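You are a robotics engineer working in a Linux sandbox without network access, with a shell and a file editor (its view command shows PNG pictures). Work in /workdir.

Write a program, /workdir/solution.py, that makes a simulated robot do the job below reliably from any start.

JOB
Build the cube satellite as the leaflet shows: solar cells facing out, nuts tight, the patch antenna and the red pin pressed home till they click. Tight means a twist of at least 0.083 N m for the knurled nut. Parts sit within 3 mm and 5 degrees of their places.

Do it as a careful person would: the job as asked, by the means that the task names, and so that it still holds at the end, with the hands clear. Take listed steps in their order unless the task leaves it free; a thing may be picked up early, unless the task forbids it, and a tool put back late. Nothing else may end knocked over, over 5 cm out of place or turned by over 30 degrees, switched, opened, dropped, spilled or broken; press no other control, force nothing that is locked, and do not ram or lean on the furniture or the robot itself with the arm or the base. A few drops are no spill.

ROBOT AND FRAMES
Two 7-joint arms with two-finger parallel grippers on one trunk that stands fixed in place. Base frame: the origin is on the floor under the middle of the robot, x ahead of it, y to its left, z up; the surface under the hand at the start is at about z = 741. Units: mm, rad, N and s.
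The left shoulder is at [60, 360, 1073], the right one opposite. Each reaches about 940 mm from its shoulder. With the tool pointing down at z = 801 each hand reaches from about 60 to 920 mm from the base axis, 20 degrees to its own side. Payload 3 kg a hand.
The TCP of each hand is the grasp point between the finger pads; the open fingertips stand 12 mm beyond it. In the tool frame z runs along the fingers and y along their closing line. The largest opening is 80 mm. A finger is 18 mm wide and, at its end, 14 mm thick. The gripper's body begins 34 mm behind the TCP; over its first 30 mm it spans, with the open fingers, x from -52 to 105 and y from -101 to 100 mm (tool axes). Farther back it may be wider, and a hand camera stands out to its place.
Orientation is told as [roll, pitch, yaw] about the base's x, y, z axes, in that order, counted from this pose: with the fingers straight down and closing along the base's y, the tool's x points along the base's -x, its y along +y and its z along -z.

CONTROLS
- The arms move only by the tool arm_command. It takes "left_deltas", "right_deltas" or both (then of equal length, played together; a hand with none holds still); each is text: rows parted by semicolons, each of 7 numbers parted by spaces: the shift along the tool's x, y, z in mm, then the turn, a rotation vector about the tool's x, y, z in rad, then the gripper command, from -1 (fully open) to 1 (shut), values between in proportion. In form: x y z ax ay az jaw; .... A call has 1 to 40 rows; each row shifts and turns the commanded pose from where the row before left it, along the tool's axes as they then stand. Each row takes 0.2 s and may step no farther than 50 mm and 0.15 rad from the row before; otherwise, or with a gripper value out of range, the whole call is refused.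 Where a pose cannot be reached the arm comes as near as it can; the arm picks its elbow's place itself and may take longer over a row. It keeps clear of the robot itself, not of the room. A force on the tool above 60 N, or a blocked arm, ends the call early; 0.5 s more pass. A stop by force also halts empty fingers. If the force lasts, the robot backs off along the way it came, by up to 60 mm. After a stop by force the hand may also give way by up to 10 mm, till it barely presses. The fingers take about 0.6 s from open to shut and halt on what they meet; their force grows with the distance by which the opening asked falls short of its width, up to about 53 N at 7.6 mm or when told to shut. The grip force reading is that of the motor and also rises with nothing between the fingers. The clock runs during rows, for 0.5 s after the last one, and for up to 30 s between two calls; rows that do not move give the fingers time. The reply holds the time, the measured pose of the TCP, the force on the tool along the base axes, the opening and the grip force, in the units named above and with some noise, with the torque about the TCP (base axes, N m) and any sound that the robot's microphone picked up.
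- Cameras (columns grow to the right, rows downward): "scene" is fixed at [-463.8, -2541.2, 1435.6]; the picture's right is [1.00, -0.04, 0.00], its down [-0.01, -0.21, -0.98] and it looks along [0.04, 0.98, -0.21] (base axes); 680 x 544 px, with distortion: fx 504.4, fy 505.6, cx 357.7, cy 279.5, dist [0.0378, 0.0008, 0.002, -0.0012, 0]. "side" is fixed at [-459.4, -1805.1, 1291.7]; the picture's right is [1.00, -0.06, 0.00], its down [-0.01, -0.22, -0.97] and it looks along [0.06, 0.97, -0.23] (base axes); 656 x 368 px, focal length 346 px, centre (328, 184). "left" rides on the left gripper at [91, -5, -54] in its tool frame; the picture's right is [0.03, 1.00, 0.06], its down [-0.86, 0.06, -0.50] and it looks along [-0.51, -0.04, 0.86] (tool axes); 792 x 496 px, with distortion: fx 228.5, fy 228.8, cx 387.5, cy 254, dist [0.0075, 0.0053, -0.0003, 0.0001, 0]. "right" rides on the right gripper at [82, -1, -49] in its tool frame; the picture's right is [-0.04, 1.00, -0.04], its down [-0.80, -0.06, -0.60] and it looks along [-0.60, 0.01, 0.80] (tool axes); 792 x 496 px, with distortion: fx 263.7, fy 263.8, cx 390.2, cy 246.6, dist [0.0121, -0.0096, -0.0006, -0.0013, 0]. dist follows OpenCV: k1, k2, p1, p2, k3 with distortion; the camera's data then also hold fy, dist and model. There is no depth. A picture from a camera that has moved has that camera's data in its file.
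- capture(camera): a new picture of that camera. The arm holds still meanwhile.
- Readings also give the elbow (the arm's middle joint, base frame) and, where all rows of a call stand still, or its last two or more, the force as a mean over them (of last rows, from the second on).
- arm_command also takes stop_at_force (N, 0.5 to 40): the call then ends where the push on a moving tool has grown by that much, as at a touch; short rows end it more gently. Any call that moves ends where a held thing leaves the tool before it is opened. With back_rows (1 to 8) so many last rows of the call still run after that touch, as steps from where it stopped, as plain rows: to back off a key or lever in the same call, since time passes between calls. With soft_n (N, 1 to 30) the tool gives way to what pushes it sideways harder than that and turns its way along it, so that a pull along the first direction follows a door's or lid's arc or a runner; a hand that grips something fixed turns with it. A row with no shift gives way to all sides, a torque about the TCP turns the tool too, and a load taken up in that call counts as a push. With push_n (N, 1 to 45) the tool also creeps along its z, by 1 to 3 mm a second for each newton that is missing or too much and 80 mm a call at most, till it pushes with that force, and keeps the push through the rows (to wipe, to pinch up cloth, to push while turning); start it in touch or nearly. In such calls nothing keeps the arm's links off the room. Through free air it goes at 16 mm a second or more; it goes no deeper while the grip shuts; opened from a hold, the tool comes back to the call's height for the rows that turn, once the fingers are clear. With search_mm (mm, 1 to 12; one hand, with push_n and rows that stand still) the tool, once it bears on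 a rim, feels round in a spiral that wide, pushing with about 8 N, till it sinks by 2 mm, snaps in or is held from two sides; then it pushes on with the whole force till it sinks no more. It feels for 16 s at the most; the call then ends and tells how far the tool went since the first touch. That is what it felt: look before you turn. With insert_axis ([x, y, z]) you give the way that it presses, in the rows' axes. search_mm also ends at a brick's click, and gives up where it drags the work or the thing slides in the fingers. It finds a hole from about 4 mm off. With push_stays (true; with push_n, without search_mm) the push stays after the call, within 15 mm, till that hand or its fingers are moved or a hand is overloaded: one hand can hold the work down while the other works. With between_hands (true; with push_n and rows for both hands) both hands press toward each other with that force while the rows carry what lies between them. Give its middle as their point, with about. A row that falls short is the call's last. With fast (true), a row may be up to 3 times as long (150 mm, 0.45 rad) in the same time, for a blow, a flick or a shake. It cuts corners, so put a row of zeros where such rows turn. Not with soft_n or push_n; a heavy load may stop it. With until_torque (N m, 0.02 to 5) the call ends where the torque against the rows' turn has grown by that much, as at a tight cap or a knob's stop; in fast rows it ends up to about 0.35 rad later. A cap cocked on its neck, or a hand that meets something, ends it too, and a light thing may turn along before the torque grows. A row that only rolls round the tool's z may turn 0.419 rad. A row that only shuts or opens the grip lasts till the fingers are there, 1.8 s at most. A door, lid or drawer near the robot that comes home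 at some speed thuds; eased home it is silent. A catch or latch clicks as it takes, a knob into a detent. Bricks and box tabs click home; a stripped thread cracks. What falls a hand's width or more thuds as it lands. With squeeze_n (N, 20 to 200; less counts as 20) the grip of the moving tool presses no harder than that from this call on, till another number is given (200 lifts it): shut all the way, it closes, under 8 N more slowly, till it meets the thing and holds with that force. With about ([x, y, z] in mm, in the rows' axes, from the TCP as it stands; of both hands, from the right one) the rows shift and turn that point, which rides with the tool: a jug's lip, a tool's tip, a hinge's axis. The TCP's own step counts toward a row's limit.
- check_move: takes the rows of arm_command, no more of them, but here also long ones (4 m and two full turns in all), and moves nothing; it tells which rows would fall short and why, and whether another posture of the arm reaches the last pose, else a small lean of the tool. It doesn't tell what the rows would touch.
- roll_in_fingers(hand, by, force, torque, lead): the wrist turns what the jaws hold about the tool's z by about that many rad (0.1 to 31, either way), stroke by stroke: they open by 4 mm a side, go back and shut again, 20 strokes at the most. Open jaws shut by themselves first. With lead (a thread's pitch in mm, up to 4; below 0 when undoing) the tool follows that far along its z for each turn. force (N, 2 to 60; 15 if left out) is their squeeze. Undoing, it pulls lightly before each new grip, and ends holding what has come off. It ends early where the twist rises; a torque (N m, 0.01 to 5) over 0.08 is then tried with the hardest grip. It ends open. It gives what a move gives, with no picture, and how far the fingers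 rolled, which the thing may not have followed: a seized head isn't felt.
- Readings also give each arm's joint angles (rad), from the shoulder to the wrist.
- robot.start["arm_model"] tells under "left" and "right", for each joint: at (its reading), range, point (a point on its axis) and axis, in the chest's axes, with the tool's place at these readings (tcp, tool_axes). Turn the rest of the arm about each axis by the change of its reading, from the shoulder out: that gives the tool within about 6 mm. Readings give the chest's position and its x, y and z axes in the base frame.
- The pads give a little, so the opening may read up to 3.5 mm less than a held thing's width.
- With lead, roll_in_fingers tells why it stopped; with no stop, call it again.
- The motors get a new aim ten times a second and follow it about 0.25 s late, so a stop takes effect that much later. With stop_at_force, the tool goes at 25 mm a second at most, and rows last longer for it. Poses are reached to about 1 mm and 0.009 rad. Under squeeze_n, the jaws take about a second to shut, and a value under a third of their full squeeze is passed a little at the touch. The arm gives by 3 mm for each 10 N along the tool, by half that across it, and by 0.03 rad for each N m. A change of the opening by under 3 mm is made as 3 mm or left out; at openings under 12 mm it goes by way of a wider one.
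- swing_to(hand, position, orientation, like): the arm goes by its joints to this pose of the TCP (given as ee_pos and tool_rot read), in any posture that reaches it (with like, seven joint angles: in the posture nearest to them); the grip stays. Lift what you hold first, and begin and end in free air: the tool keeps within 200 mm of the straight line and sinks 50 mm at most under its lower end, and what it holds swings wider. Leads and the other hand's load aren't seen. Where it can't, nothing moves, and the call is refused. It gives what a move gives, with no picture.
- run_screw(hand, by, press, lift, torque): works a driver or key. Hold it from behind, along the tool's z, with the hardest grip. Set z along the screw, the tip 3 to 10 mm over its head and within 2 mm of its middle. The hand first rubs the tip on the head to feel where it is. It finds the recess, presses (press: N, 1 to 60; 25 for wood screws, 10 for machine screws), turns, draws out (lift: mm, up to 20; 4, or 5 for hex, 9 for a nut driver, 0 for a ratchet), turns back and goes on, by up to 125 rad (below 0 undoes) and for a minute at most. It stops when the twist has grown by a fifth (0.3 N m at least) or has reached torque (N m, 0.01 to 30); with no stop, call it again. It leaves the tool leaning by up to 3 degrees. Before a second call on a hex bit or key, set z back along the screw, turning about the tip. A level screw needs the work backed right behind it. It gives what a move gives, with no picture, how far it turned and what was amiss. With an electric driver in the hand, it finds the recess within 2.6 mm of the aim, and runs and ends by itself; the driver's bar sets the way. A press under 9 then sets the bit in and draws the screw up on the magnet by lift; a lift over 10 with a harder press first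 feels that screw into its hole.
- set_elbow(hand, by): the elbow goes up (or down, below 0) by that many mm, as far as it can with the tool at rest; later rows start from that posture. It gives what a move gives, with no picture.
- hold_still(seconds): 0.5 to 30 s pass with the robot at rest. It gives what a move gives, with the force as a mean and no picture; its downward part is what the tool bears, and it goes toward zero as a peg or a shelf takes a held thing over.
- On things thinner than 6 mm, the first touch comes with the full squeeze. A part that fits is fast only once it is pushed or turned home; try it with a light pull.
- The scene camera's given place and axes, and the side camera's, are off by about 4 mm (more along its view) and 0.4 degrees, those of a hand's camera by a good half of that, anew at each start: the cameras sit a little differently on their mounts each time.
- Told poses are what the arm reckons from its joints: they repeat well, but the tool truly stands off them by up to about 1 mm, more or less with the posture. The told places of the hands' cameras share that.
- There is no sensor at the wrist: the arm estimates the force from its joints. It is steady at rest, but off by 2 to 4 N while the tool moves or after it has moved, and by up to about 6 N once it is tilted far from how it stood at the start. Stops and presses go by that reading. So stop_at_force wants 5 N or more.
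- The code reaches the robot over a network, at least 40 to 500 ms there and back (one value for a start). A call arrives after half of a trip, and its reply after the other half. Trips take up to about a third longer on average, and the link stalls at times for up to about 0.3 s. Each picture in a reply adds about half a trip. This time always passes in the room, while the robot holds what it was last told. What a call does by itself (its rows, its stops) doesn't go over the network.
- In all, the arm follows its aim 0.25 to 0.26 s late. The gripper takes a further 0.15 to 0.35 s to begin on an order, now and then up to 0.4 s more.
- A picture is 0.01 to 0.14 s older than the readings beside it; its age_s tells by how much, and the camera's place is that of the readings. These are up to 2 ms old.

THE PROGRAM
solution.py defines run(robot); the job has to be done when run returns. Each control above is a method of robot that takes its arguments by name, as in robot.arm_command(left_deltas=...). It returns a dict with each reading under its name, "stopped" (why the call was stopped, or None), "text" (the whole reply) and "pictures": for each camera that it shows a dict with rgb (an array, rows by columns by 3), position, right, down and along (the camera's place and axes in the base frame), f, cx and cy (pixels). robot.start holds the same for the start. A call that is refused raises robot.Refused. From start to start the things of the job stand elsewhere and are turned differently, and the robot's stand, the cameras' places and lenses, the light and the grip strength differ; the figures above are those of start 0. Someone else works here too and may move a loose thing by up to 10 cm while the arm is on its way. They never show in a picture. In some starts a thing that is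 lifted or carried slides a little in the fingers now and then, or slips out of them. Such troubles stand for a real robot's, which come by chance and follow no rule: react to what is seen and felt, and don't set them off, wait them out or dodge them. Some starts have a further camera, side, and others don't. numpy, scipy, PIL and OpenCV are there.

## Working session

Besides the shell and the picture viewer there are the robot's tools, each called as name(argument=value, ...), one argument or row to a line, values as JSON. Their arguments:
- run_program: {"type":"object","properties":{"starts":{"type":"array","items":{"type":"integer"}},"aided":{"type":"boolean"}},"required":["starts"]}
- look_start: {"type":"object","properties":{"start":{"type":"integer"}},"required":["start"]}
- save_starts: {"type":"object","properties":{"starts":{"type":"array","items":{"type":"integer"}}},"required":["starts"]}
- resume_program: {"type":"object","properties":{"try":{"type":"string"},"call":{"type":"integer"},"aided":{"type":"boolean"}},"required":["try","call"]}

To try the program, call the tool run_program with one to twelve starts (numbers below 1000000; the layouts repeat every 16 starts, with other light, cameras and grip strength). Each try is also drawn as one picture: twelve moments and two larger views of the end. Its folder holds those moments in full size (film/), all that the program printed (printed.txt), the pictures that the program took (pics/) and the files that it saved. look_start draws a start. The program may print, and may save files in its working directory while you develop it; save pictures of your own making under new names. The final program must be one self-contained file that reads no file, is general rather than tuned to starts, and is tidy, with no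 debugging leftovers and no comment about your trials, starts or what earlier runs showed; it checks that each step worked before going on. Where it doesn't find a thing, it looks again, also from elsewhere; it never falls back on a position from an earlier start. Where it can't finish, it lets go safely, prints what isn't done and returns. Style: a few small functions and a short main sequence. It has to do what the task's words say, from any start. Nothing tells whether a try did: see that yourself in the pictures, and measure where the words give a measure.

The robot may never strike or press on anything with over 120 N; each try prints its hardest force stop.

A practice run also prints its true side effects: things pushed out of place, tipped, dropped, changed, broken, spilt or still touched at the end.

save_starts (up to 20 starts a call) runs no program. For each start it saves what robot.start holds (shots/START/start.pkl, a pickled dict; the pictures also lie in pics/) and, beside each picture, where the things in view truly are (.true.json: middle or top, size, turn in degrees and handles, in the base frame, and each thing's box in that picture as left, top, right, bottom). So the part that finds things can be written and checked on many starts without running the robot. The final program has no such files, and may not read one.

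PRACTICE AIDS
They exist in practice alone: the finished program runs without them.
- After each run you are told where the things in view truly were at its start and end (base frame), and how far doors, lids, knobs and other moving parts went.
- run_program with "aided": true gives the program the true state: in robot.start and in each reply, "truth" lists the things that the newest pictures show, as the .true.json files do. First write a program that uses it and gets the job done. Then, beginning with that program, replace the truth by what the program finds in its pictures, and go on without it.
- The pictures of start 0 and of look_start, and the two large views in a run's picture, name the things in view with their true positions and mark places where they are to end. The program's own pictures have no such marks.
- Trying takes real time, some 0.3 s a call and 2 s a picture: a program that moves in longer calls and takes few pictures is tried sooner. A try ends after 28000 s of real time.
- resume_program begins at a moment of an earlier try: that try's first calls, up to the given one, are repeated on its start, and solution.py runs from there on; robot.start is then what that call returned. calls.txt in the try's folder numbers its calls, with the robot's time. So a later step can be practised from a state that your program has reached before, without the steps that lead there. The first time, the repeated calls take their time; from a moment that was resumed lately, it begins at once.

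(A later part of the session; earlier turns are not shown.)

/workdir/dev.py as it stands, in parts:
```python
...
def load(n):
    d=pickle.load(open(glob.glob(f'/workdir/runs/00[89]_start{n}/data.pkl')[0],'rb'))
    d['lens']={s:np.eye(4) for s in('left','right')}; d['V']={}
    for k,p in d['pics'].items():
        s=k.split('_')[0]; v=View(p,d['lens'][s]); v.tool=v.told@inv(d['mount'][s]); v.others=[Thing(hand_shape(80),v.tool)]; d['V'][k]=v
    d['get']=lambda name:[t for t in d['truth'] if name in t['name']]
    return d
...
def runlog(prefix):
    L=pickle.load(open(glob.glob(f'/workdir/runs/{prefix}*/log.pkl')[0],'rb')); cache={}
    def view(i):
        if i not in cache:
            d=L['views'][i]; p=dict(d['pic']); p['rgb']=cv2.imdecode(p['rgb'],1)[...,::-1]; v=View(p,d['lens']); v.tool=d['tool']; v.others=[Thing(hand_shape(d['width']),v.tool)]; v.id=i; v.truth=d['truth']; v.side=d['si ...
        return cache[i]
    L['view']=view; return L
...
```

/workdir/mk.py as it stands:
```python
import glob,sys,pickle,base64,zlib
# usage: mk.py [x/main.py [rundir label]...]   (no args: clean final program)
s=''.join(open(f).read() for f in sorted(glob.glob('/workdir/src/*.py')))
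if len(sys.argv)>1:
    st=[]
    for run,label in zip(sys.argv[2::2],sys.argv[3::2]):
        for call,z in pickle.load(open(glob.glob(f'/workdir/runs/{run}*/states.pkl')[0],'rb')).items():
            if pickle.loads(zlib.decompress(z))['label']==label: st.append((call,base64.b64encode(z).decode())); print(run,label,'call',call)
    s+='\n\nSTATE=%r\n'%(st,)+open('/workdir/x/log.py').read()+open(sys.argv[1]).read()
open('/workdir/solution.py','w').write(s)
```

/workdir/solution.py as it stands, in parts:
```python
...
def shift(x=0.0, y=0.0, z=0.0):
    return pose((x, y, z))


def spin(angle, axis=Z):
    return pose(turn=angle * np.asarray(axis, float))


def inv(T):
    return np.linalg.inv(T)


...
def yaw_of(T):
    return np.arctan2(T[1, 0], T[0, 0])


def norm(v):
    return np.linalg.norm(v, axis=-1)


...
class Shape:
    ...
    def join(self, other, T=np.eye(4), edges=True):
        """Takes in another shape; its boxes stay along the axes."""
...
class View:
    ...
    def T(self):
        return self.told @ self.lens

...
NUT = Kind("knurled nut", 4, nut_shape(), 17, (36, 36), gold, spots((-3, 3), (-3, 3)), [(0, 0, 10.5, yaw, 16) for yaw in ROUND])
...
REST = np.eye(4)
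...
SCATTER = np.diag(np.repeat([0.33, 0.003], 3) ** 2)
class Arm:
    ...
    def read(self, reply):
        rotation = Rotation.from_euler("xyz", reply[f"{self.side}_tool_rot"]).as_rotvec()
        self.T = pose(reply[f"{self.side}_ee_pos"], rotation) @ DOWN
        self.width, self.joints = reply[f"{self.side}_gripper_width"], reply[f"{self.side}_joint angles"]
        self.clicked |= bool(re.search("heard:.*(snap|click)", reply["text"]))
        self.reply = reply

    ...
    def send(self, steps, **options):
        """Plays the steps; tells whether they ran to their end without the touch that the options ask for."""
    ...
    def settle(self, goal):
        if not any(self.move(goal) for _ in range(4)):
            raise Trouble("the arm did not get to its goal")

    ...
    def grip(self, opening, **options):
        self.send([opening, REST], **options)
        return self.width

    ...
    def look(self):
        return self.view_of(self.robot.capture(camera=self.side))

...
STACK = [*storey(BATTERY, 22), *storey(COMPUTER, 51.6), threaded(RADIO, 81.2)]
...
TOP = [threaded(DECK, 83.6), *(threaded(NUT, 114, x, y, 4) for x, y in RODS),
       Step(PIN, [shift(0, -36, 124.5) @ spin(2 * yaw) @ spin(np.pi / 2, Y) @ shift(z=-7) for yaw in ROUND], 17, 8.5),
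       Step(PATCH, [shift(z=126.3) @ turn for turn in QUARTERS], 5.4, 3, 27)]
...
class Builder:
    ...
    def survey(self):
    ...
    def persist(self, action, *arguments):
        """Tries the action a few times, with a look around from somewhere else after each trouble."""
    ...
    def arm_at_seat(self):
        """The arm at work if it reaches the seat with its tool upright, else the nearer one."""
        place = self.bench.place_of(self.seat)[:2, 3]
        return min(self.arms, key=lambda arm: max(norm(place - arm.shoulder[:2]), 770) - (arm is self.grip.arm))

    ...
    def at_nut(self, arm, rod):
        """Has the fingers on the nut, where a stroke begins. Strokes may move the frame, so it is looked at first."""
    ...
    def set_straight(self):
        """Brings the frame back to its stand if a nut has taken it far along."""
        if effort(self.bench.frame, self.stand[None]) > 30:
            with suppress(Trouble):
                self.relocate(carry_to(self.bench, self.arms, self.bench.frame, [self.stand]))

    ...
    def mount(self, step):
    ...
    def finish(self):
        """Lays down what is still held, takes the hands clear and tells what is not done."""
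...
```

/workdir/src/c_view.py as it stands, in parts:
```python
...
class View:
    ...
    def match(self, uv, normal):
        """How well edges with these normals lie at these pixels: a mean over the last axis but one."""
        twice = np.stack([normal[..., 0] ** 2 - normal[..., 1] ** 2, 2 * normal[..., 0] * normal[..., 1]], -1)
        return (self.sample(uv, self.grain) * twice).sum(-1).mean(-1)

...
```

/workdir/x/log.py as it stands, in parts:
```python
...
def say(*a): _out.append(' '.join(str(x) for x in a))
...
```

```bash
cd /workdir && cp -r src src_ctx14 && cat > x/m23.py <<'EOF'
_print=print
def print(*a): say('PRINT',*a)
def rel(arm):
    arm.look(); t=[t for t in TRUTH[0] if 'nut' in t['name'] and norm(t['centre']-arm.T[:3,3])<25]; f=[t for t in TRUTH[0] if 'frame' in t['name']]
    return '%d/%d'%((t[0]['yaw']-f[0]['yaw'])%360,f[0]['yaw']) if t and f else '?'
def gauge(arm,th):
    rows='; '.join(map(arm.row,4*[spin(0.015)]))
    arm.read(arm.robot.arm_command(**{arm.side+'_deltas':rows},until_torque=th)); arm.aim=arm.T
    return '%.2f%s'%(th,'+' if arm.reply['stopped'] else '-')
def heard(arm):
    m=re.search('heard:.*',arm.reply['text']); return m.group(0) if m else ''
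def probe(b,rod):
    arm=b.arm_at_seat(); tz=lambda: arm.reply[arm.side+'_ft_torque'][2]
    with b.at_nut(arm,rod) as start:
        arm.grip(21); arm.send([spin(0.05)])
        free=[gauge(arm,th) for th in (0.06,0.09,0.12,0.15,0.18,0.22) for _ in range(3)]
        arm.doubt=SCATTER; arm.settle(start); arm.send([spin(0.05)]); z=[tz() for _ in range(6) if arm.send([spin(0.02)])]
        arm.send([0,shift(z=6),REST],squeeze_n=200); out=[rel(arm)]
        for th in 0.15,0.2,0.25,0.3,0.35,0.4,0.5: out.append(gauge(arm,th)+'(%.2f)'%tz()+rel(arm)+heard(arm))
        arm.send([shift(z=-6),REST]); arm.aim=arm.T
    _print('free',*free,'zero %.2f'%np.mean(z)); _print('nut',*out); say('PROBE',free,out)
    for k in range(2):
        with b.at_nut(arm,rod) as start:
            arm.send([0,shift(z=8),REST],squeeze_n=200); out=[rel(arm)]
            for _ in range(3):
                arm.send(5*[spin(0.04)]); out.append('(%.2f)'%tz()+heard(arm)+rel(arm))
            out.append(arm.reply[arm.side+'_wrist_force'][2])
            arm.send([shift(z=-8),REST]); arm.aim=arm.T
        _print('more',*out); say('MORE',out)
def main(b):
    B=b.bench
    try:
        b.survey(); b.persist(b.arrange)
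        for step in STACK+TOP[:2]:
            b.mount(step)
            if step.kind is NUT: probe(b,step.seats[0][:3,3])
    except (Trouble,Failure) as e: _print('STOPPED',e)
    b.finish()
EOF
python3 mk.py x/m23.py && python3 -c "import ast;ast.parse(open('solution.py').read())" && grep -n "until_torque" runs/023*/log.txt | head -20
```

```text
107:#267 r arm_ {'until_torque': 0.15} [708.6  60.9 875.4] F [ 0.5 -2.   1.9] Tz -0.08 w 14.1 17.5 stopped in row 8 (right hand): the torque grew by the amount asked; the commanded pose is now the measured one
114:#273 r arm_ {'until_torque': 0.2} [708.4  61.5 875.4] F [-0.5 -0.4  0.1] Tz 0.02 w 14.1 17.3 stopped in row 8 (right hand): the torque grew by the amount asked; the commanded pose is now the measured one
121:#279 r arm_ {'until_torque': 0.25} [708.1  61.5 875.1] F [ 0.4 -0.5  0.1] Tz -0.09 w 13.9 16.5 
128:#285 r arm_ {'until_torque': 0.3} [708.2  61.8 875.4] F [ 0.5  1.1 -0.3] Tz -0.05 w 13.9 16.2 
135:#291 r arm_ {'until_torque': 0.2} [708.2  61.8 875.7] F [-0.7 -0.1  0.6] Tz -0.19 w 13.9 35.5 stopped in row 3 (right hand): the torque grew by the amount asked; the commanded pose is now the measured one
142:#297 r arm_ {'until_torque': 0.25} [708.1  62.  875.6] F [ 1.2 -1.   0.7] Tz 0.1 w 13.9 31.1 
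149:#303 r arm_ {'until_torque': 0.3} [708.3  61.3 875.3] F [-1.  -0.1 -1.5] Tz 0.06 w 13.9 32.9 stopped in row 5 (right hand): the torque grew by the amount asked; the commanded pose is now the measured one
156:#309 r arm_ {'until_torque': 0.35} [708.5  61.4 875.3] F [ 0.9 -0.2  1.4] Tz -0.02 w 13.9 32.4 
163:#315 r arm_ {'until_torque': 0.4} [707.8  62.1 875.5] F [ 0.9 -0.2  2. ] Tz 0.19 w 13.9 33.8 
170:#321 r arm_ {'until_torque': 0.5} [708.6  61.4 875.4] F [ 0.  -0.3  0.2] Tz 0.12 w 13.9 34.7 
177:#327 r arm_ {'until_torque': 0.3} [707.4  61.2 875.4] F [1.7 0.5 1.1] Tz 0.01 w 13.7 33.2 
185:#334 r arm_ {'until_torque': 0.25} [708.4  61.1 875.4] F [-0.7  2.1  0.6] Tz -0.07 w 13.9 31.1 stopped in row 3 (right hand): the torque grew by the amount asked; the commanded pose is now the measured one
192:#340 r arm_ {'until_torque': 0.2} [708.5  61.6 875.3] F [-0.2  1.9  0.7] Tz -0.1 w 13.9 34.6 stopped in row 2 (right hand): the torque grew by the amount asked; the commanded pose is now the measured one
```

run_program(
  starts=[132,54,68,100],
  aided=true,
)

```text
start 132: the program ran to its end; ended at 898 s after 394 calls; force stops 0; side effects: none; picture: runs/054_start132/film.png
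truly, at the start (base frame, mm): satellite frame middle [668.0, 68.0, 792.0], turned 22.0 degrees; battery board middle [735.0, 299.0, 750.0], turned 101.0 degrees; spacer bar middle [765.0, -185.0, 749.0], turned 128.0 degrees; spacer bar middle [769.0, -242.0, 749.0], turned -1.0 degrees; computer board middle [724.0, 412.0, 750.0], turned -169.0 degrees; spacer bar middle [831.0, -268.0, 749.0], turned 130.0 degrees; spacer bar middle [861.0, -296.0, 749.0], turned 105.0 degrees; radio board middle [598.0, 287.0, 743.0], turned 76.0 degrees; antenna deck middle [600.0, 404.0, 759.0], turned 51.0 degrees; solar panel middle [752.0, -47.0, 781.0], turned -73.0 degrees; solar panel middle [784.0, -38.0, 781.0], turned -73.0 degrees; solar panel middle [815.0, -28.0, 781.0], turned -73.0 degrees; solar panel middle [846.0, -19.0, 781.0], turned -73.0 degrees; knurled nut middle [722.0, -246.0, 744.0], turned 103.0 degrees; knurled nut middle [740.0, -301.0, 744.0], turned -123.0 degrees; knurled nut middle [767.0, -337.0, 744.0], turned 2.0 degrees
truly, at the end (base frame, mm): satellite frame middle [619.0, 98.0, 792.0], turned 6.0 degrees; battery board middle [619.0, 97.0, 766.0], turned 6.0 degrees; spacer bar middle [649.0, 104.0, 768.0], turned -174.0 degrees; spacer bar middle [588.0, 94.0, 768.0], turned 6.0 degrees; computer board middle [619.0, 97.0, 794.0], turned 6.0 degrees; spacer bar middle [588.0, 94.0, 796.0], turned -174.0 degrees; spacer bar middle [649.0, 104.0, 796.0], turned -174.0 degrees; radio board middle [618.0, 97.0, 816.0], turned 6.0 degrees; antenna deck middle [618.0, 97.0, 833.0], turned 6.0 degrees; solar panel middle [743.0, -6.0, 781.0], turned -25.0 degrees; solar panel middle [757.0, 24.0, 781.0], turned -25.0 degrees; solar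 panel middle [772.0, 53.0, 781.0], turned -25.0 degrees; solar panel middle [786.0, 82.0, 781.0], turned -25.0 degrees; knurled nut middle [585.0, 122.0, 847.0], turned -39.0 degrees; knurled nut middle [741.0, -301.0, 744.0], turned -123.0 degrees; knurled nut middle [767.0, -337.0, 744.0], turned 2.0 degrees
free 0.06- 0.06- 0.06- 0.09+ 0.09- 0.09- 0.12- 0.12- 0.12- 0.15- 0.15- 0.15- 0.18- 0.18- 0.18- 0.22- 0.22- 0.22- zero 0.07
nut 43/7 0.15-(0.05)40/7 0.20-(0.18)37/7 0.25-(0.14)33/7 0.30-(0.19)30/7 0.35-(0.01)27/7 0.40-(-0.10)24/7 0.50-(0.11)21/7
more 20/7 (0.16)10/6 (-0.01)0/6 (0.13)348/6 16.2
more 349/6 (0.18)338/6 (0.18)327/6 (0.13)315/6 15.8

start 54: the program ran to its end; ended at 843 s after 366 calls; force stops 0; side effects: none; picture: runs/054_start54/film.png
truly, at the start (base frame, mm): satellite frame middle [688.0, 39.0, 809.0], turned -88.0 degrees; battery board middle [886.0, 323.0, 767.0], turned -74.0 degrees; spacer bar middle [830.0, -350.0, 767.0], turned 102.0 degrees; spacer bar middle [809.0, -387.0, 767.0], turned 66.0 degrees; computer board middle [889.0, 186.0, 767.0], turned -55.0 degrees; spacer bar middle [782.0, -433.0, 767.0], turned -88.0 degrees; spacer bar middle [805.0, -471.0, 767.0], turned -55.0 degrees; radio board middle [747.0, 202.0, 761.0], turned -33.0 degrees; antenna deck middle [764.0, 367.0, 776.0], turned -2.0 degrees; solar panel middle [715.0, -170.0, 798.0], turned -94.0 degrees; solar panel middle [747.0, -172.0, 798.0], turned -94.0 degrees; solar panel middle [780.0, -174.0, 798.0], turned -94.0 degrees; solar panel middle [812.0, -177.0, 798.0], turned -94.0 degrees; knurled nut middle [762.0, -332.0, 762.0], turned -23.0 degrees; knurled nut middle [750.0, -363.0, 762.0], turned 69.0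 degrees; knurled nut middle [737.0, -391.0, 762.0], turned 107.0 degrees
truly, at the end (base frame, mm): satellite frame middle [677.0, 12.0, 809.0], turned -107.0 degrees; battery board middle [677.0, 12.0, 784.0], turned -107.0 degrees; spacer bar middle [672.0, -18.0, 812.0], turned -107.0 degrees; spacer bar middle [672.0, -18.0, 785.0], turned -107.0 degrees; computer board middle [678.0, 12.0, 811.0], turned -107.0 degrees; radio board middle [677.0, 12.0, 833.0], turned -107.0 degrees; antenna deck middle [677.0, 12.0, 850.0], turned -107.0 degrees; solar panel middle [715.0, -170.0, 798.0], turned -94.0 degrees; solar panel middle [747.0, -172.0, 798.0], turned -94.0 degrees; solar panel middle [780.0, -174.0, 798.0], turned -94.0 degrees; solar panel middle [812.0, -177.0, 798.0], turned -94.0 degrees; knurled nut middle [762.0, -332.0, 762.0], turned -23.0 degrees; knurled nut middle [750.0, -363.0, 762.0], turned 69.0 degrees; knurled nut middle [737.0, -391.0, 762.0], turned 107.0 degrees; knurled nut middle [713.0, 33.0, 863.0], turned -13.0 degrees; patch antenna middle [678.0, -373.0, 759.0], turned 75.0 degrees
free 0.06- 0.06- 0.06+ 0.09+ 0.09- 0.09+ 0.12- 0.12- 0.12+ 0.15- 0.15- 0.15- 0.18- 0.18- 0.18- 0.22- 0.22- 0.22- zero -0.14
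nut ? 0.15-(-0.05)? 0.20-(-0.10)? 0.25-(0.07)? 0.30-(-0.04)? 0.35-(0.02)? 0.40-(-0.02)? 0.50-(0.00)?
more ? (0.11)? (-0.06)? (-0.02)? 12.6
more ? (0.22)? (0.01)? (0.13)? 11.7

start 68: the program ran to its end; ended at 836 s after 406 calls; force stops 0; side effects: none; picture: runs/054_start68/film.png
truly, at the start (base frame, mm): satellite frame middle [668.0, 68.0, 792.0], turned 22.0 degrees; battery board middle [735.0, 299.0, 750.0], turned 101.0 degrees; spacer bar middle [765.0, -185.0, 749.0], turned 128.0 degrees; spacer bar middle [769.0, -242.0, 749.0], turned -1.0 degrees; computer board middle [724.0, 412.0, 750.0], turned -169.0 degrees; spacer bar middle [831.0, -268.0, 749.0], turned 130.0 degrees; spacer bar middle [861.0, -296.0, 749.0], turned 105.0 degrees; radio board middle [598.0, 287.0, 743.0], turned 76.0 degrees; antenna deck middle [600.0, 404.0, 759.0], turned 51.0 degrees; solar panel middle [752.0, -47.0, 781.0], turned -73.0 degrees; solar panel middle [784.0, -38.0, 781.0], turned -73.0 degrees; solar panel middle [815.0, -28.0, 781.0], turned -73.0 degrees; solar panel middle [846.0, -19.0, 781.0], turned -73.0 degrees; knurled nut middle [722.0, -246.0, 744.0], turned 103.0 degrees; knurled nut middle [740.0, -301.0, 744.0], turned -123.0 degrees; knurled nut middle [767.0, -337.0, 744.0], turned 2.0 degrees
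truly, at the end (base frame, mm): satellite frame middle [604.0, 92.0, 792.0], turned -23.0 degrees; battery board middle [605.0, 92.0, 766.0], turned -23.0 degrees; spacer bar middle [576.0, 104.0, 767.0], turned 158.0 degrees; spacer bar middle [634.0, 83.0, 768.0], turned 157.0 degrees; computer board middle [604.0, 92.0, 794.0], turned -22.0 degrees; spacer bar middle [576.0, 104.0, 795.0], turned 158.0 degrees; spacer bar middle [635.0, 84.0, 796.0], turned 157.0 degrees; radio board middle [604.0, 93.0, 816.0], turned -23.0 degrees; antenna deck middle [605.0, 92.0, 833.0], turned -22.0 degrees; solar panel middle [743.0, -7.0, 781.0], turned -25.0 degrees; solar panel middle [758.0, 22.0, 781.0], turned -25.0 degrees; solar panel middle [773.0, 51.0, 781.0], turned -25.0 degrees; solar panel middle [788.0, 82.0, 781.0], turned -25.0 degrees; knurled nut middle [587.0, 130.0, 847.0], turned -121.0 degrees; knurled nut middle [740.0, -301.0, 744.0], turned -123.0 degrees; knurled nut middle [767.0, -337.0, 744.0], turned 2.0 degrees
free 0.06- 0.06+ 0.06- 0.09+ 0.09- 0.09- 0.12- 0.12+ 0.12- 0.15- 0.15- 0.15+ 0.18- 0.18- 0.18- 0.22- 0.22- 0.22- zero 0.01
nut 325/-20 0.15+(-0.03)325/-20 0.20+(-0.06)323/-20 0.25+(0.14)323/-20 0.30-(0.24)320/-20 0.35-(0.24)317/-20 0.40-(0.29)313/-20 0.50-(0.16)310/-20
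more 310/-21 (0.15)301/-22 (0.46)291/-22 (0.22)283/-22 14.0
more 282/-22 (0.23)274/-22 (0.25)269/-23 (0.13)262/-23 12.9

start 100: the program ran to its end; ended at 826 s after 401 calls; force stops 0; side effects: none; picture: runs/054_start100/film.png
truly, at the start (base frame, mm): satellite frame middle [668.0, 68.0, 792.0], turned 22.0 degrees; battery board middle [735.0, 299.0, 750.0], turned 101.0 degrees; spacer bar middle [765.0, -185.0, 749.0], turned 128.0 degrees; spacer bar middle [769.0, -242.0, 749.0], turned -1.0 degrees; computer board middle [724.0, 412.0, 750.0], turned -169.0 degrees; spacer bar middle [831.0, -268.0, 749.0], turned 130.0 degrees; spacer bar middle [861.0, -296.0, 749.0], turned 105.0 degrees; radio board middle [598.0, 287.0, 743.0], turned 76.0 degrees; antenna deck middle [600.0, 404.0, 759.0], turned 51.0 degrees; solar panel middle [752.0, -47.0, 781.0], turned -73.0 degrees; solar panel middle [784.0, -38.0, 781.0], turned -73.0 degrees; solar panel middle [815.0, -28.0, 781.0], turned -73.0 degrees; solar panel middle [846.0, -19.0, 781.0], turned -73.0 degrees; knurled nut middle [722.0, -246.0, 744.0], turned 103.0 degrees; knurled nut middle [740.0, -301.0, 744.0], turned -123.0 degrees; knurled nut middle [767.0, -337.0, 744.0], turned 2.0 degrees
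truly, at the end (base frame, mm): satellite frame middle [612.0, 97.0, 792.0], turned -11.0 degrees; battery board middle [612.0, 97.0, 766.0], turned -11.0 degrees; spacer bar middle [643.0, 95.0, 768.0], turned 170.0 degrees; spacer bar middle [581.0, 103.0, 768.0], turned -11.0 degrees; computer board middle [611.0, 97.0, 795.0], turned -11.0 degrees; spacer bar middle [581.0, 103.0, 796.0], turned 170.0 degrees; spacer bar middle [642.0, 95.0, 796.0], turned 170.0 degrees; radio board middle [611.0, 97.0, 816.0], turned -11.0 degrees; antenna deck middle [611.0, 97.0, 834.0], turned -10.0 degrees; solar panel middle [746.0, -7.0, 781.0], turned -25.0 degrees; solar panel middle [760.0, 22.0, 781.0], turned -25.0 degrees; solar panel middle [774.0, 51.0, 781.0], turned -25.0 degrees; solar panel middle [789.0, 81.0, 781.0], turned -25.0 degrees; knurled nut middle [586.0, 130.0, 847.0], turned -14.0 degrees; knurled nut middle [740.0, -301.0, 744.0], turned -123.0 degrees; knurled nut middle [767.0, -337.0, 744.0], turned 2.0 degrees
free 0.06- 0.06- 0.06- 0.09- 0.09- 0.09- 0.12- 0.12- 0.12- 0.15- 0.15- 0.15- 0.18- 0.18- 0.18- 0.22- 0.22- 0.22- zero 0.10
nut 33/-9 0.15-(0.18)30/-9 0.20-(0.20)29/-9 0.25-(0.29)27/-9 0.30-(0.19)27/-9 0.35-(0.20)26/-9 0.40-(0.12)25/-9 0.50-(0.17)23/-9
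more 24/-10 (0.20)20/-10 (0.24)13/-10 (0.25)6/-10 13.1
more 6/-10 (0.22)3/-10 (0.17)0/-10 (0.20)356/-10 12.9
```

```bash
cd /workdir && grep -n "roll \|TURNED\|still\|PROBE\|MORE" runs/054_start132/log.txt | cut -c1-330 | head -40; echo; sed -n 100,200p runs/023*/log.txt | grep -v "fit\|view" | cut -c1-150 | head -70
```

```text
515:#234 r roll {'by': 1.15, 'force': 20, 'torque': 0.13, 'lead': 0.75} [585.5 122.4 860.1] F [-0.5  0.9 -0.7] Tz -0.1 w 24.2 0.0 q0.8,0.5 fingers rolled: 1.152 | strokes: 2
540:#252 r roll {'by': 1.15, 'force': 25, 'torque': 0.13, 'lead': 0.75} [585.7 124.1 860.1] F [ 0.1 -0.6  0.4] Tz 0.08 w 24.2 0.0 q0.8,0.4 fingers rolled: 1.152 | strokes: 2
566:#271 r roll {'by': 1.15, 'force': 30, 'torque': 0.13, 'lead': 0.75} [585.6 122.7 860.9] F [ 0.3  0.  -1.1] Tz 0.1 w 22.9 0.0 q0.8,0.4 fingers rolled: 1.152 | strokes: 2
591:#289 r roll {'by': 1.15, 'force': 35, 'torque': 0.13, 'lead': 0.75} [585.8 122.1 861.4] F [-1.   0.4  0.8] Tz 0.0 w 22.7 0.1 q0.8,0.4 fingers rolled: 1.152 | strokes: 2
679:PROBE ['0.06-', '0.06-', '0.06-', '0.09+', '0.09-', '0.09-', '0.12-', '0.12-', '0.12-', '0.15-', '0.15-', '0.15-', '0.18-', '0.18-', '0.18-', '0.22-', '0.22-', '0.22-'] ['43/7', '0.15-(0.05)40/7', '0.20-(0.18)37/7', '0.25-(0.14)33/7', '0.30-(0.19)30/7', '0.35-(0.01)27/7', '0.40-(-0.10)24/7', '0.50-(0.11)21/7']
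698:MORE ['20/7', '(0.16)10/6', '(-0.01)0/6', '(0.13)348/6', 16.2]
717:MORE ['349/6', '(0.18)338/6', '(0.18)327/6', '(0.13)315/6', 15.8]

   nut [(137.0, [855.0, 871.0])] frame [([672.0, 42.0, 809.0], -109.0)] t 625.9 real 399
#264 r arm_  [708.3  61.  879.4] F [ 0.5  2.  -0.2] Tz -0.04 w 20.8 0.1 
#265 r arm_  [708.2  61.1 875.6] F [ 0.1 -0.3  0.7] Tz 0.03 w 20.8 0.0 
#266 r arm_ {'squeeze_n': 20} [708.5  61.1 875.4] F [-0.4  0.5  0.9] Tz 0.05 w 14.1 18.7 
#267 r arm_ {'until_torque': 0.15} [708.6  60.9 875.4] F [ 0.5 -2.   1.9] Tz -0.08 w 14.1 17.5 stopped in row 8 (right hand): the torque grew by the a
#268 r arm_  [708.6  60.9 875.4] F [ 0.3 -0.7  1.7] Tz -0.09 w 21.0 0.1 
   nut 20 0.15 turned 0.33 held 0.01 [(137.0, [855.0, 871.0])] frame [([672.0, 42.0, 809.0], -109.0)] t 638.2 real 422
#270 r arm_  [708.5  61.1 875.2] F [-1.9  0.   0.9] Tz -0.1 w 21.0 0.1 
#271 r arm_  [708.5  62.  875.3] F [-0.9  0.1  0.8] Tz -0.07 w 21.0 0.1 
#272 r arm_ {'squeeze_n': 20} [708.2  61.7 875.4] F [0.4 0.5 0.3] Tz -0.08 w 14.3 18.5 
#273 r arm_ {'until_torque': 0.2} [708.4  61.5 875.4] F [-0.5 -0.4  0.1] Tz 0.02 w 14.1 17.3 stopped in row 8 (right hand): the torque grew by the amo
#274 r arm_  [708.4  61.5 875.4] F [-0.8 -0.6 -0.1] Tz 0.04 w 21.0 0.1 
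   nut 20 0.2 turned 0.34 held -0.02 [(136.0, [855.0, 871.0])] frame [([671.0, 42.0, 809.0], -109.0)] t 648.9 real 446
#276 r arm_  [708.4  61.5 875.3] F [1.3 0.2 0.9] Tz 0.0 w 21.0 0.0 
#277 r arm_  [708.2  61.6 875.1] F [1.3 0.2 0.9] Tz 0.0 w 21.0 0.0 
#278 r arm_ {'squeeze_n': 20} [708.3  61.7 875.1] F [0.1 0.2 1. ] Tz -0.03 w 14.1 18.1 
#279 r arm_ {'until_torque': 0.25} [708.1  61.5 875.1] F [ 0.4 -0.5  0.1] Tz -0.09 w 13.9 16.5 
#280 r arm_  [708.1  61.4 875.1] F [ 0.9  0.4 -0.2] Tz -0.09 w 20.8 0.0 
   nut 20 0.25 turned 0.59 held 0.00 [(134.0, [855.0, 871.0])] frame [([671.0, 42.0, 809.0], -109.0)] t 660.2 real 472
#282 r arm_  [707.7  61.6 875.2] F [0.1 0.5 1.7] Tz -0.12 w 20.8 0.0 
#283 r arm_  [707.7  61.9 875.4] F [ 0.2 -0.1  1.9] Tz -0.12 w 20.8 0.2 
#284 r arm_ {'squeeze_n': 20} [707.7  61.9 875.4] F [ 0.2 -0.2  1.9] Tz -0.1 w 14.1 18.5 
#285 r arm_ {'until_torque': 0.3} [708.2  61.8 875.4] F [ 0.5  1.1 -0.3] Tz -0.05 w 13.9 16.2 
#286 r arm_  [708.2  61.9 875.4] F [-0.3  1.4 -0.2] Tz -0.06 w 20.8 0.1 
   nut 20 0.3 turned 0.60 held 0.01 [(132.0, [855.0, 871.0])] frame [([670.0, 41.0, 809.0], -109.0)] t 671.4 real 498
#288 r arm_  [708.3  61.6 875.8] F [0.5 2.8 1.1] Tz -0.1 w 20.8 0.2 
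#289 r arm_  [708.2  61.7 875.6] F [0.6 2.9 1. ] Tz -0.1 w 20.8 0.1 
#290 r arm_ {'squeeze_n': 35} [708.1  61.9 875.7] F [-0.6  0.4  0.4] Tz -0.04 w 13.9 35.8 
#291 r arm_ {'until_torque': 0.2} [708.2  61.8 875.7] F [-0.7 -0.1  0.6] Tz -0.19 w 13.9 35.5 stopped in row 3 (right hand): the torque grew by the am
#292 r arm_  [708.2  61.9 875.7] F [-0.7  0.2  0.4] Tz -0.16 w 21.0 0.0 
   nut 35 0.2 turned 0.06 held -0.03 [(129.0, [855.0, 871.0])] frame [([671.0, 42.0, 809.0], -110.0)] t 679.9 real 514
#294 r arm_  [708.1  61.8 875.7] F [0.8 1.3 1. ] Tz -0.01 w 21.0 0.0 
#295 r arm_  [708.   62.  875.6] F [0.8 1.2 1. ] Tz 0.0 w 21.0 0.1 
#296 r arm_ {'squeeze_n': 35} [708.1  62.  875.6] F [0.7 1.3 1. ] Tz 0.0 w 13.9 31.4 
#297 r arm_ {'until_torque': 0.25} [708.1  62.  875.6] F [ 1.2 -1.   0.7] Tz 0.1 w 13.9 31.1 
#298 r arm_  [708.   62.  875.6] F [ 0.  -0.7 -0.3] Tz 0.02 w 20.8 0.1 
   nut 35 0.25 turned 0.60 held 0.08 [(123.0, [855.0, 871.0])] frame [([669.0, 43.0, 809.0], -111.0)] t 690.9 real 538
#300 r arm_  [708.   61.8 875.4] F [-1.4  2.7 -0.8] Tz -0.07 w 20.8 0.1 
#301 r arm_  [708.   62.  875.3] F [-1.2  2.2 -1.1] Tz -0.07 w 20.8 0.1 
#302 r arm_ {'squeeze_n': 35} [708.   61.1 875.3] F [0.  0.1 0.8] Tz -0.04 w 13.4 31.0 
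#303 r arm_ {'until_torque': 0.3} [708.3  61.3 875.3] F [-1.  -0.1 -1.5] Tz 0.06 w 13.9 32.9 stopped in row 5 (right hand): the torque grew by the amo
#304 r arm_  [708.3  61.2 875.3] F [-1.  -0.2 -1.5] Tz 0.06 w 21.0 0.1 
   nut 35 0.3 turned 0.21 held 0.00 [(122.0, [855.0, 871.0])] frame [([670.0, 43.0, 809.0], -112.0)] t 700.5 real 557
#306 r arm_  [708.1  61.4 875.4] F [-1.4  0.1  0.7] Tz -0.01 w 21.0 0.2 
#307 r arm_  [708.1  61.5 875.3] F [-1.5  0.1  0.9] Tz 0.0 w 21.0 0.0 
#308 r arm_ {'squeeze_n': 35} [708.1  61.6 875.3] F [-2.   0.3  1.2] Tz 0.0 w 13.7 31.4 
#309 r arm_ {'until_torque': 0.35} [708.5  61.4 875.3] F [ 0.9 -0.2  1.4] Tz -0.02 w 13.9 32.4 
#310 r arm_  [708.4  61.7 875.3] F [0.8 1.6 2.1] Tz -0.07 w 20.8 0.2 
   nut 35 0.35 turned 0.60 held 0.05 [(116.0, [855.0, 871.0])] frame [([669.0, 44.0, 809.0], -113.0)] t 712.2 real 584
#312 r arm_  [708.2  61.9 875.6] F [1.3 1.6 0.9] Tz -0.11 w 20.8 0.0 
#313 r arm_  [708.2  61.9 875.5] F [1.1 1.7 1. ] Tz -0.1 w 20.8 0.0 
#314 r arm_ {'squeeze_n': 35} [708.2  62.  875.5] F [0.7 1.9 0.7] Tz -0.06 w 13.4 31.2 
#315 r arm_ {'until_torque': 0.4} [707.8  62.1 875.5] F [ 0.9 -0.2  2. ] Tz 0.19 w 13.9 33.8 
#316 r arm_  [707.9  62.2 875.5] F [0.2 0.6 1.8] Tz 0.06 w 21.0 0.1 
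   nut 35 0.4 turned 0.60 held 0.13 [(111.0, [855.0, 871.0])] frame [([666.0, 49.0, 809.0], -121.0)] t 724.3 real 612
#318 r arm_  [708.1  61.7 875.6] F [0.  0.7 1.4] Tz -0.06 w 21.0 0.1 
#319 r arm_  [708.1  61.7 875.5] F [-0.1  0.7  1.2] Tz -0.06 w 21.0 0.1 
#320 r arm_ {'squeeze_n': 35} [708.2  61.9 875.5] F [0.2 1.3 0.4] Tz -0.03 w 13.9 35.0 
#321 r arm_ {'until_torque': 0.5} [708.6  61.4 875.4] F [ 0.  -0.3  0.2] Tz 0.12 w 13.9 34.7 
#322 r arm_  [708.6  61.5 875.4] F [-0.7  1.   0. ] Tz -0.03 w 20.8 0.1 
   nut 35 0.5 turned 0.60 held 0.15 [(109.0, [855.0, 871.0])] frame [([666.0, 50.0, 809.0], -124.0)] t 734.5 real 634
#324 r arm_  [708.6  61.8 875.4] F [ 0.2  2.4 -0.2] Tz -0.03 w 20.8 0.1 
#325 r arm_  [708.1  61.6 875.5] F [1.9 2.1 0.7] Tz -0.04 w 20.8 0.0 
#326 r arm_ {'squeeze_n': 35} [707.9  61.8 875.3] F [0.4 2.2 0.9] Tz -0.03 w 13.9 31.0 
#327 r arm_ {'until_torque': 0.3} [707.4  61.2 875.4] F [1.7 0.5 1.1] Tz 0.01 w 13.7 33.2 
#328 r arm_  [707.6  62.2 875.3] F [0.9 0.8 0.9] Tz -0.09 w 20.8 0.0 
   nut 35 0.3 turned 0.59 held 0.10 [(106.0, [855.0, 871.0])] frame [([664.0, 51.0, 809.0], -126.0)] t 746.2 real 671
#330 r arm_  [708.1  61.7 875.8] F [-1.3  1.2  1.1] Tz -0.04 w 20.8 0.1 
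#331 r arm_  [708.6  62.7 875.4] F [0.3 1.1 0.9] Tz -0.06 w 20.8 0.1 
#332 r arm_  [708.   61.3 875.2] F [0.3 2.4 0.3] Tz -0.11 w 20.8 0.0 
```

```bash
cd /workdir && for s in 68 100 54; do echo == $s; grep -n "roll \|TURNED\|still" runs/054_start$s/log.txt | cut -c1-330 | sed 's/{.*force/{f/; s/, .torque.*}/}/' | head -24; done
```

```text
== 68
513:#257 r roll {f': 20} [586.4 123.4 860.9] F [-0.4  0.4  0.7] Tz 0.07 w 24.1 0.2 q0.8,0.4 fingers rolled: 1.152 | strokes: 2
538:#275 r roll {f': 25} [587.6 124.2 861. ] F [-0.3 -0.8  0.1] Tz -0.09 w 24.5 0.0 q0.8,0.4 fingers rolled: 1.152 | strokes: 2
563:#293 r roll {f': 30} [587.1 124.4 860.7] F [-0.6 -1.2  0. ] Tz 0.0 w 23.0 0.0 q0.8,0.4 fingers rolled: 1.152 | strokes: 2
588:#311 r roll {f': 35} [586.9 125.3 861. ] F [-0.2 -1.2  0.6] Tz -0.11 w 22.7 0.1 q0.8,0.4 fingers rolled: 1.152 | strokes: 2
== 100
510:#251 r roll {f': 20} [587.3 125.2 861. ] F [-0.2  1.4 -0.1] Tz 0.17 w 24.2 0.1 q0.8,0.3 fingers rolled: 1.152 | strokes: 2
535:#269 r roll {f': 25} [587.5 125.3 861.5] F [-1.5  0.1 -1.1] Tz 0.08 w 24.2 0.0 q0.8,0.3 fingers rolled: 1.152 | strokes: 2
561:#288 r roll {f': 30} [588.1 125.5 861.8] F [1.3 0.4 1.2] Tz 0.05 w 22.3 0.0 q0.8,0.3 fingers rolled: 1.152 | strokes: 2
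586:#306 r roll {f': 35} [587.5 127.5 861.4] F [-0.6  1.6  0.6] Tz 0.18 w 22.6 0.0 q0.8,0.3 fingers rolled: 1.152 | strokes: 2
== 54
467:#238 r roll {f': 20} [711.7  34.7 876.9] F [-2.  -0.4 -0.6] Tz -0.07 w 23.1 0.1 q0.9,0.1 fingers rolled: 1.152 | strokes: 2
492:#256 r roll {f': 25} [711.5  34.3 876.4] F [-1.2  0.2 -0.7] Tz -0.19 w 22.9 0.2 q0.9,0.1 fingers rolled: 1.152 | strokes: 2
517:#274 r roll {f': 30} [712.1  33.5 877. ] F [-0.9  0.3 -0.1] Tz -0.08 w 22.6 0.1 q0.9,0.2 fingers rolled: 0.314 | strokes: 2 | stopped: the twist at the wrist rose to the torque asked for
519:#276 r roll {f': 30} [711.9  34.1 876.9] F [-0.2  0.  -0.3] Tz -0.17 w 22.6 0.1 q0.9,0.2 fingers rolled: 0.89 | strokes: 2 | stopped: the twist at the wrist rose to the torque asked for
```

```bash
cd /workdir && export OMP_NUM_THREADS=1 && cat > s5.py <<'EOF'
from dev import *
import re
for run in sys.argv[1:]:
    L=runlog(run); txt=open(glob.glob(f'runs/{run}*/log.txt')[0]).read().split('\n')
    calls={int(re.match(r'#(\d+)',l).group(1)):l for l in txt if re.match(r'#\d+ [lr] ',l)}
    first=min(c for c,l in calls.items() if "'squeeze_n': 20}" in l); out=[]
    for v in L['views']:
        if v['call']>first-6 and v['truth']:
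            fr=[t for t in v['truth'] if 'frame' in t['name']]; nut=[t for t in v['truth'] if 'nut' in t['name'] and norm(np.array(t['centre'][:2])-v['tool'][:2,3])<12]
            l=calls.get(v['call']-1,'')
            out.append('%d%s f%s n%s z%s'%(v['call'],'R' if ' roll ' in l else 'S' if 'squeeze' in l else 'u',int(fr[0]['yaw']) if fr else '?',round((nut[0]['yaw']-fr[0]['yaw'])%360) if nut and fr else '?',int(nut[0]['foot_top_z'][0]) if nut else '?'))
    print(run,' | '.join(out)); print()
EOF
python3 s5.py 054_start132 054_start68 054_start100; python3 - <<'EOF'
import pickle
L=pickle.load(open('/workdir/runs/054_start132/log.pkl','rb'))
print([t for t in L['views'][-1]['truth'] if 'nut' in t['name'] or 'frame' in t['name']])
EOF
```

```text
054_start132 197u f7 n103 z844 | 205u f7 n140 z843 | 213u f7 n176 z842 | 221u f7 n216 z842 | 229u f6 n256 z841 | 235R f7 n189 z841 | 237S f6 n109 z841 | 239S f6 n29 z841 | 241S f6 n308 z841 | 243S f5 n228 z841 | 247u f5 n228 z841 | 253R f5 n162 z840 | 255S f6 n81 z840 | 257S f5 n0 z840 | 259S f5 n280 z840 | 261S f5 n200 z840 | 265u f5 n200 z840 | 272R f5 n134 z840 | 274S f5 n54 z840 | 276S f5 n334 z839 | 278S f5 n254 z839 | 280S f5 n174 z839 | 284u f5 n174 z839 | 290R f5 n108 z839 | 292S f-22 n56 z839 | 296u f-23 n43 z839 | 300u f-23 n? z? | 308u f7 n? z? | 310u f7 n43 z839 | 343S f7 n43 z839 | 345u f7 n40 z839 | 347u f7 n37 z839 | 349u f7 n33 z839 | 351u f7 n30 z839 | 353u f7 n27 z839 | 355u f7 n24 z839 | 357u f7 n21 z839 | 362u f7 n20 z839 | 367S f7 n20 z839 | 369u f6 n10 z839 | 371u f6 n0 z839 | 373u f6 n348 z839 | 378u f6 n348 z839 | 383S f6 n349 z839 | 385u f6 n338 z839 | 387u f6 n327 z839 | 389u f6 n315 z839

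054_start68 220u f8 n103 z844 | 228u f8 n139 z843 | 236u f8 n177 z842 | 244u f7 n216 z842 | 252u f7 n254 z841 | 258R f7 n188 z841 | 260S f7 n108 z841 | 262S f7 n26 z841 | 264S f7 n305 z841 | 266S f7 n224 z841 | 270u f7 n225 z841 | 276R f6 n160 z840 | 278S f6 n78 z840 | 280S f6 n357 z840 | 282S f6 n276 z840 | 284S f6 n195 z840 | 288u f6 n195 z840 | 294R f6 n129 z840 | 296S f6 n46 z840 | 298S f6 n325 z839 | 300S f6 n245 z839 | 302S f6 n164 z839 | 306u f6 n164 z839 | 312R f6 n98 z839 | 314S f6 n19 z839 | 316S f-19 n339 z839 | 320u f-20 n325 z839 | 322u f-20 n325 z839 | 355S f-20 n325 z839 | 357u f-20 n325 z839 | 359u f-20 n323 z839 | 361u f-20 n323 z839 | 363u f-20 n320 z839 | 365u f-20 n317 z839 | 367u f-20 n313 z839 | 369u f-20 n310 z839 | 374u f-21 n310 z839 | 379S f-21 n310 z839 | 381u f-22 n301 z839 | 383u f-22 n291 z839 | 385u f-22 n283 z839 | 390u f-22 n282 z839 | 395S f-22 n282 z839 | 397u f-22 n274 z839 | 399u f-23 n269 z839 | 401u f-23 n262 z839

054_start100 214u f7 n103 z844 | 222u f7 n142 z843 | 230u f7 n179 z842 | 238u f6 n220 z842 | 246u f6 n260 z841 | 252R f6 n193 z841 | 254S f6 n112 z841 | 256S f6 n32 z841 | 258S f6 n312 z841 | 260S f6 n231 z841 | 264u f6 n231 z841 | 270R f6 n165 z840 | 272S f6 n85 z840 | 274S f5 n5 z840 | 276S f5 n285 z840 | 278S f5 n205 z840 | 282u f6 n204 z840 | 289R f5 n139 z840 | 291S f5 n60 z840 | 293S f5 n340 z839 | 295S f5 n260 z839 | 297S f5 n179 z839 | 301u f5 n179 z839 | 307R f5 n113 z839 | 309S f-2 n54 z839 | 311S f-8 n42 z839 | 315u f-9 n33 z839 | 317u f-9 n33 z839 | 350S f-9 n33 z839 | 352u f-9 n30 z839 | 354u f-9 n29 z839 | 356u f-9 n27 z839 | 358u f-9 n27 z839 | 360u f-9 n26 z839 | 362u f-9 n25 z839 | 364u f-9 n23 z839 | 369u f-9 n23 z839 | 374S f-10 n24 z839 | 376u f-10 n20 z839 | 378u f-10 n13 z839 | 380u f-10 n6 z839 | 385u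 f-10 n6 z839 | 390S f-10 n6 z839 | 392u f-10 n3 z839 | 394u f-10 n0 z839 | 396u f-10 n356 z839

[{'name': 'satellite frame', 'centre': [622.0, 96.0, 792.0], 'size': [122.0, 122.0, 120.0], 'yaw': 6.0, 'tilt': 0, 'foot_top_z': [732.0, 852.0]}, {'name': 'knurled nut', 'centre': [588.0, 121.0, 847.0], 'size': [15.0, 15.0, 16.0], 'yaw': -39.0, 'tilt': 0, 'foot_top_z': [839.0, 855.0]}, {'name': 'knurled nut', 'centre': [741.0, -301.0, 744.0], 'size': [15.0, 15.0, 16.0], 'yaw': -123.0, 'tilt': 0, 'foot_top_z': [736.0, 752.0]}, {'name': 'knurled nut', 'centre': [767.0, -337.0, 744.0], 'size': [15.0, 15.0, 16.0], 'yaw': 2.0, 'tilt': 0, 'foot_top_z': [736.0, 752.0]}]
```

```bash
cd /workdir && cat > x/m24.py <<'EOF'
_print=print
def print(*a): say('PRINT',*a)
NIP=0.01
def rel(arm):
    t=[t for t in TRUTH[0] if 'nut' in t['name'] and norm((t['centre']-arm.T[:3,3])[:2])<15]; f=[t for t in TRUTH[0] if 'frame' in t['name']]
    return '%d/%d'%((t[0]['yaw']-f[0]['yaw'])%360,f[0]['yaw']) if t and f else '?'
def heard(arm):
    m=re.search('heard:.*',arm.reply['text']); return m.group(0) if m else ''
def probe(b,rod):
    arm=b.arm_at_seat(); tz=lambda: arm.reply[arm.side+'_ft_torque'][2]
    for k in range(13):
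        with b.at_nut(arm,rod) as start:
            r=rel(arm); h=''
            arm.grip(21); z=[tz() for _ in range(8) if arm.send([spin(0.04)])]
            arm.send([0,shift(z=8),REST],squeeze_n=200); t=[]
            for _ in range(10): arm.send([spin(0.07)]); t.append(tz()); h+=heard(arm)
            d=[tz() for _ in range(2) if arm.send([REST])]; fz=arm.reply[arm.side+'_wrist_force'][2]; g=arm.reply[arm.side+'_finger_force']
            arm.send([shift(z=-8),REST]); arm.aim=arm.T; arm.doubt=SCATTER
        _print(r,'free %.2f held %.2f decay %.2f %.2f F%d g%d'%(np.mean(z),np.mean(t),t[-1]-d[0],t[-1]-d[1],fz,g),h); say('CURVE',r,z,t,d)
        if abs(yaw_of(inv(b.stand)@b.bench.frame.T))>0.6: b.set_straight()
def main(b):
    B=b.bench
    try:
        b.survey(); b.persist(b.arrange)
        for step in STACK+TOP[:2]:
            b.mount(step)
            if step.kind is NUT: probe(b,step.seats[0][:3,3])
    except (Trouble,Failure) as e: _print('STOPPED',e)
    b.finish()
EOF
python3 mk.py x/m24.py && python3 -c "import ast;ast.parse(open('solution.py').read())"
```

```text
(no output)
```

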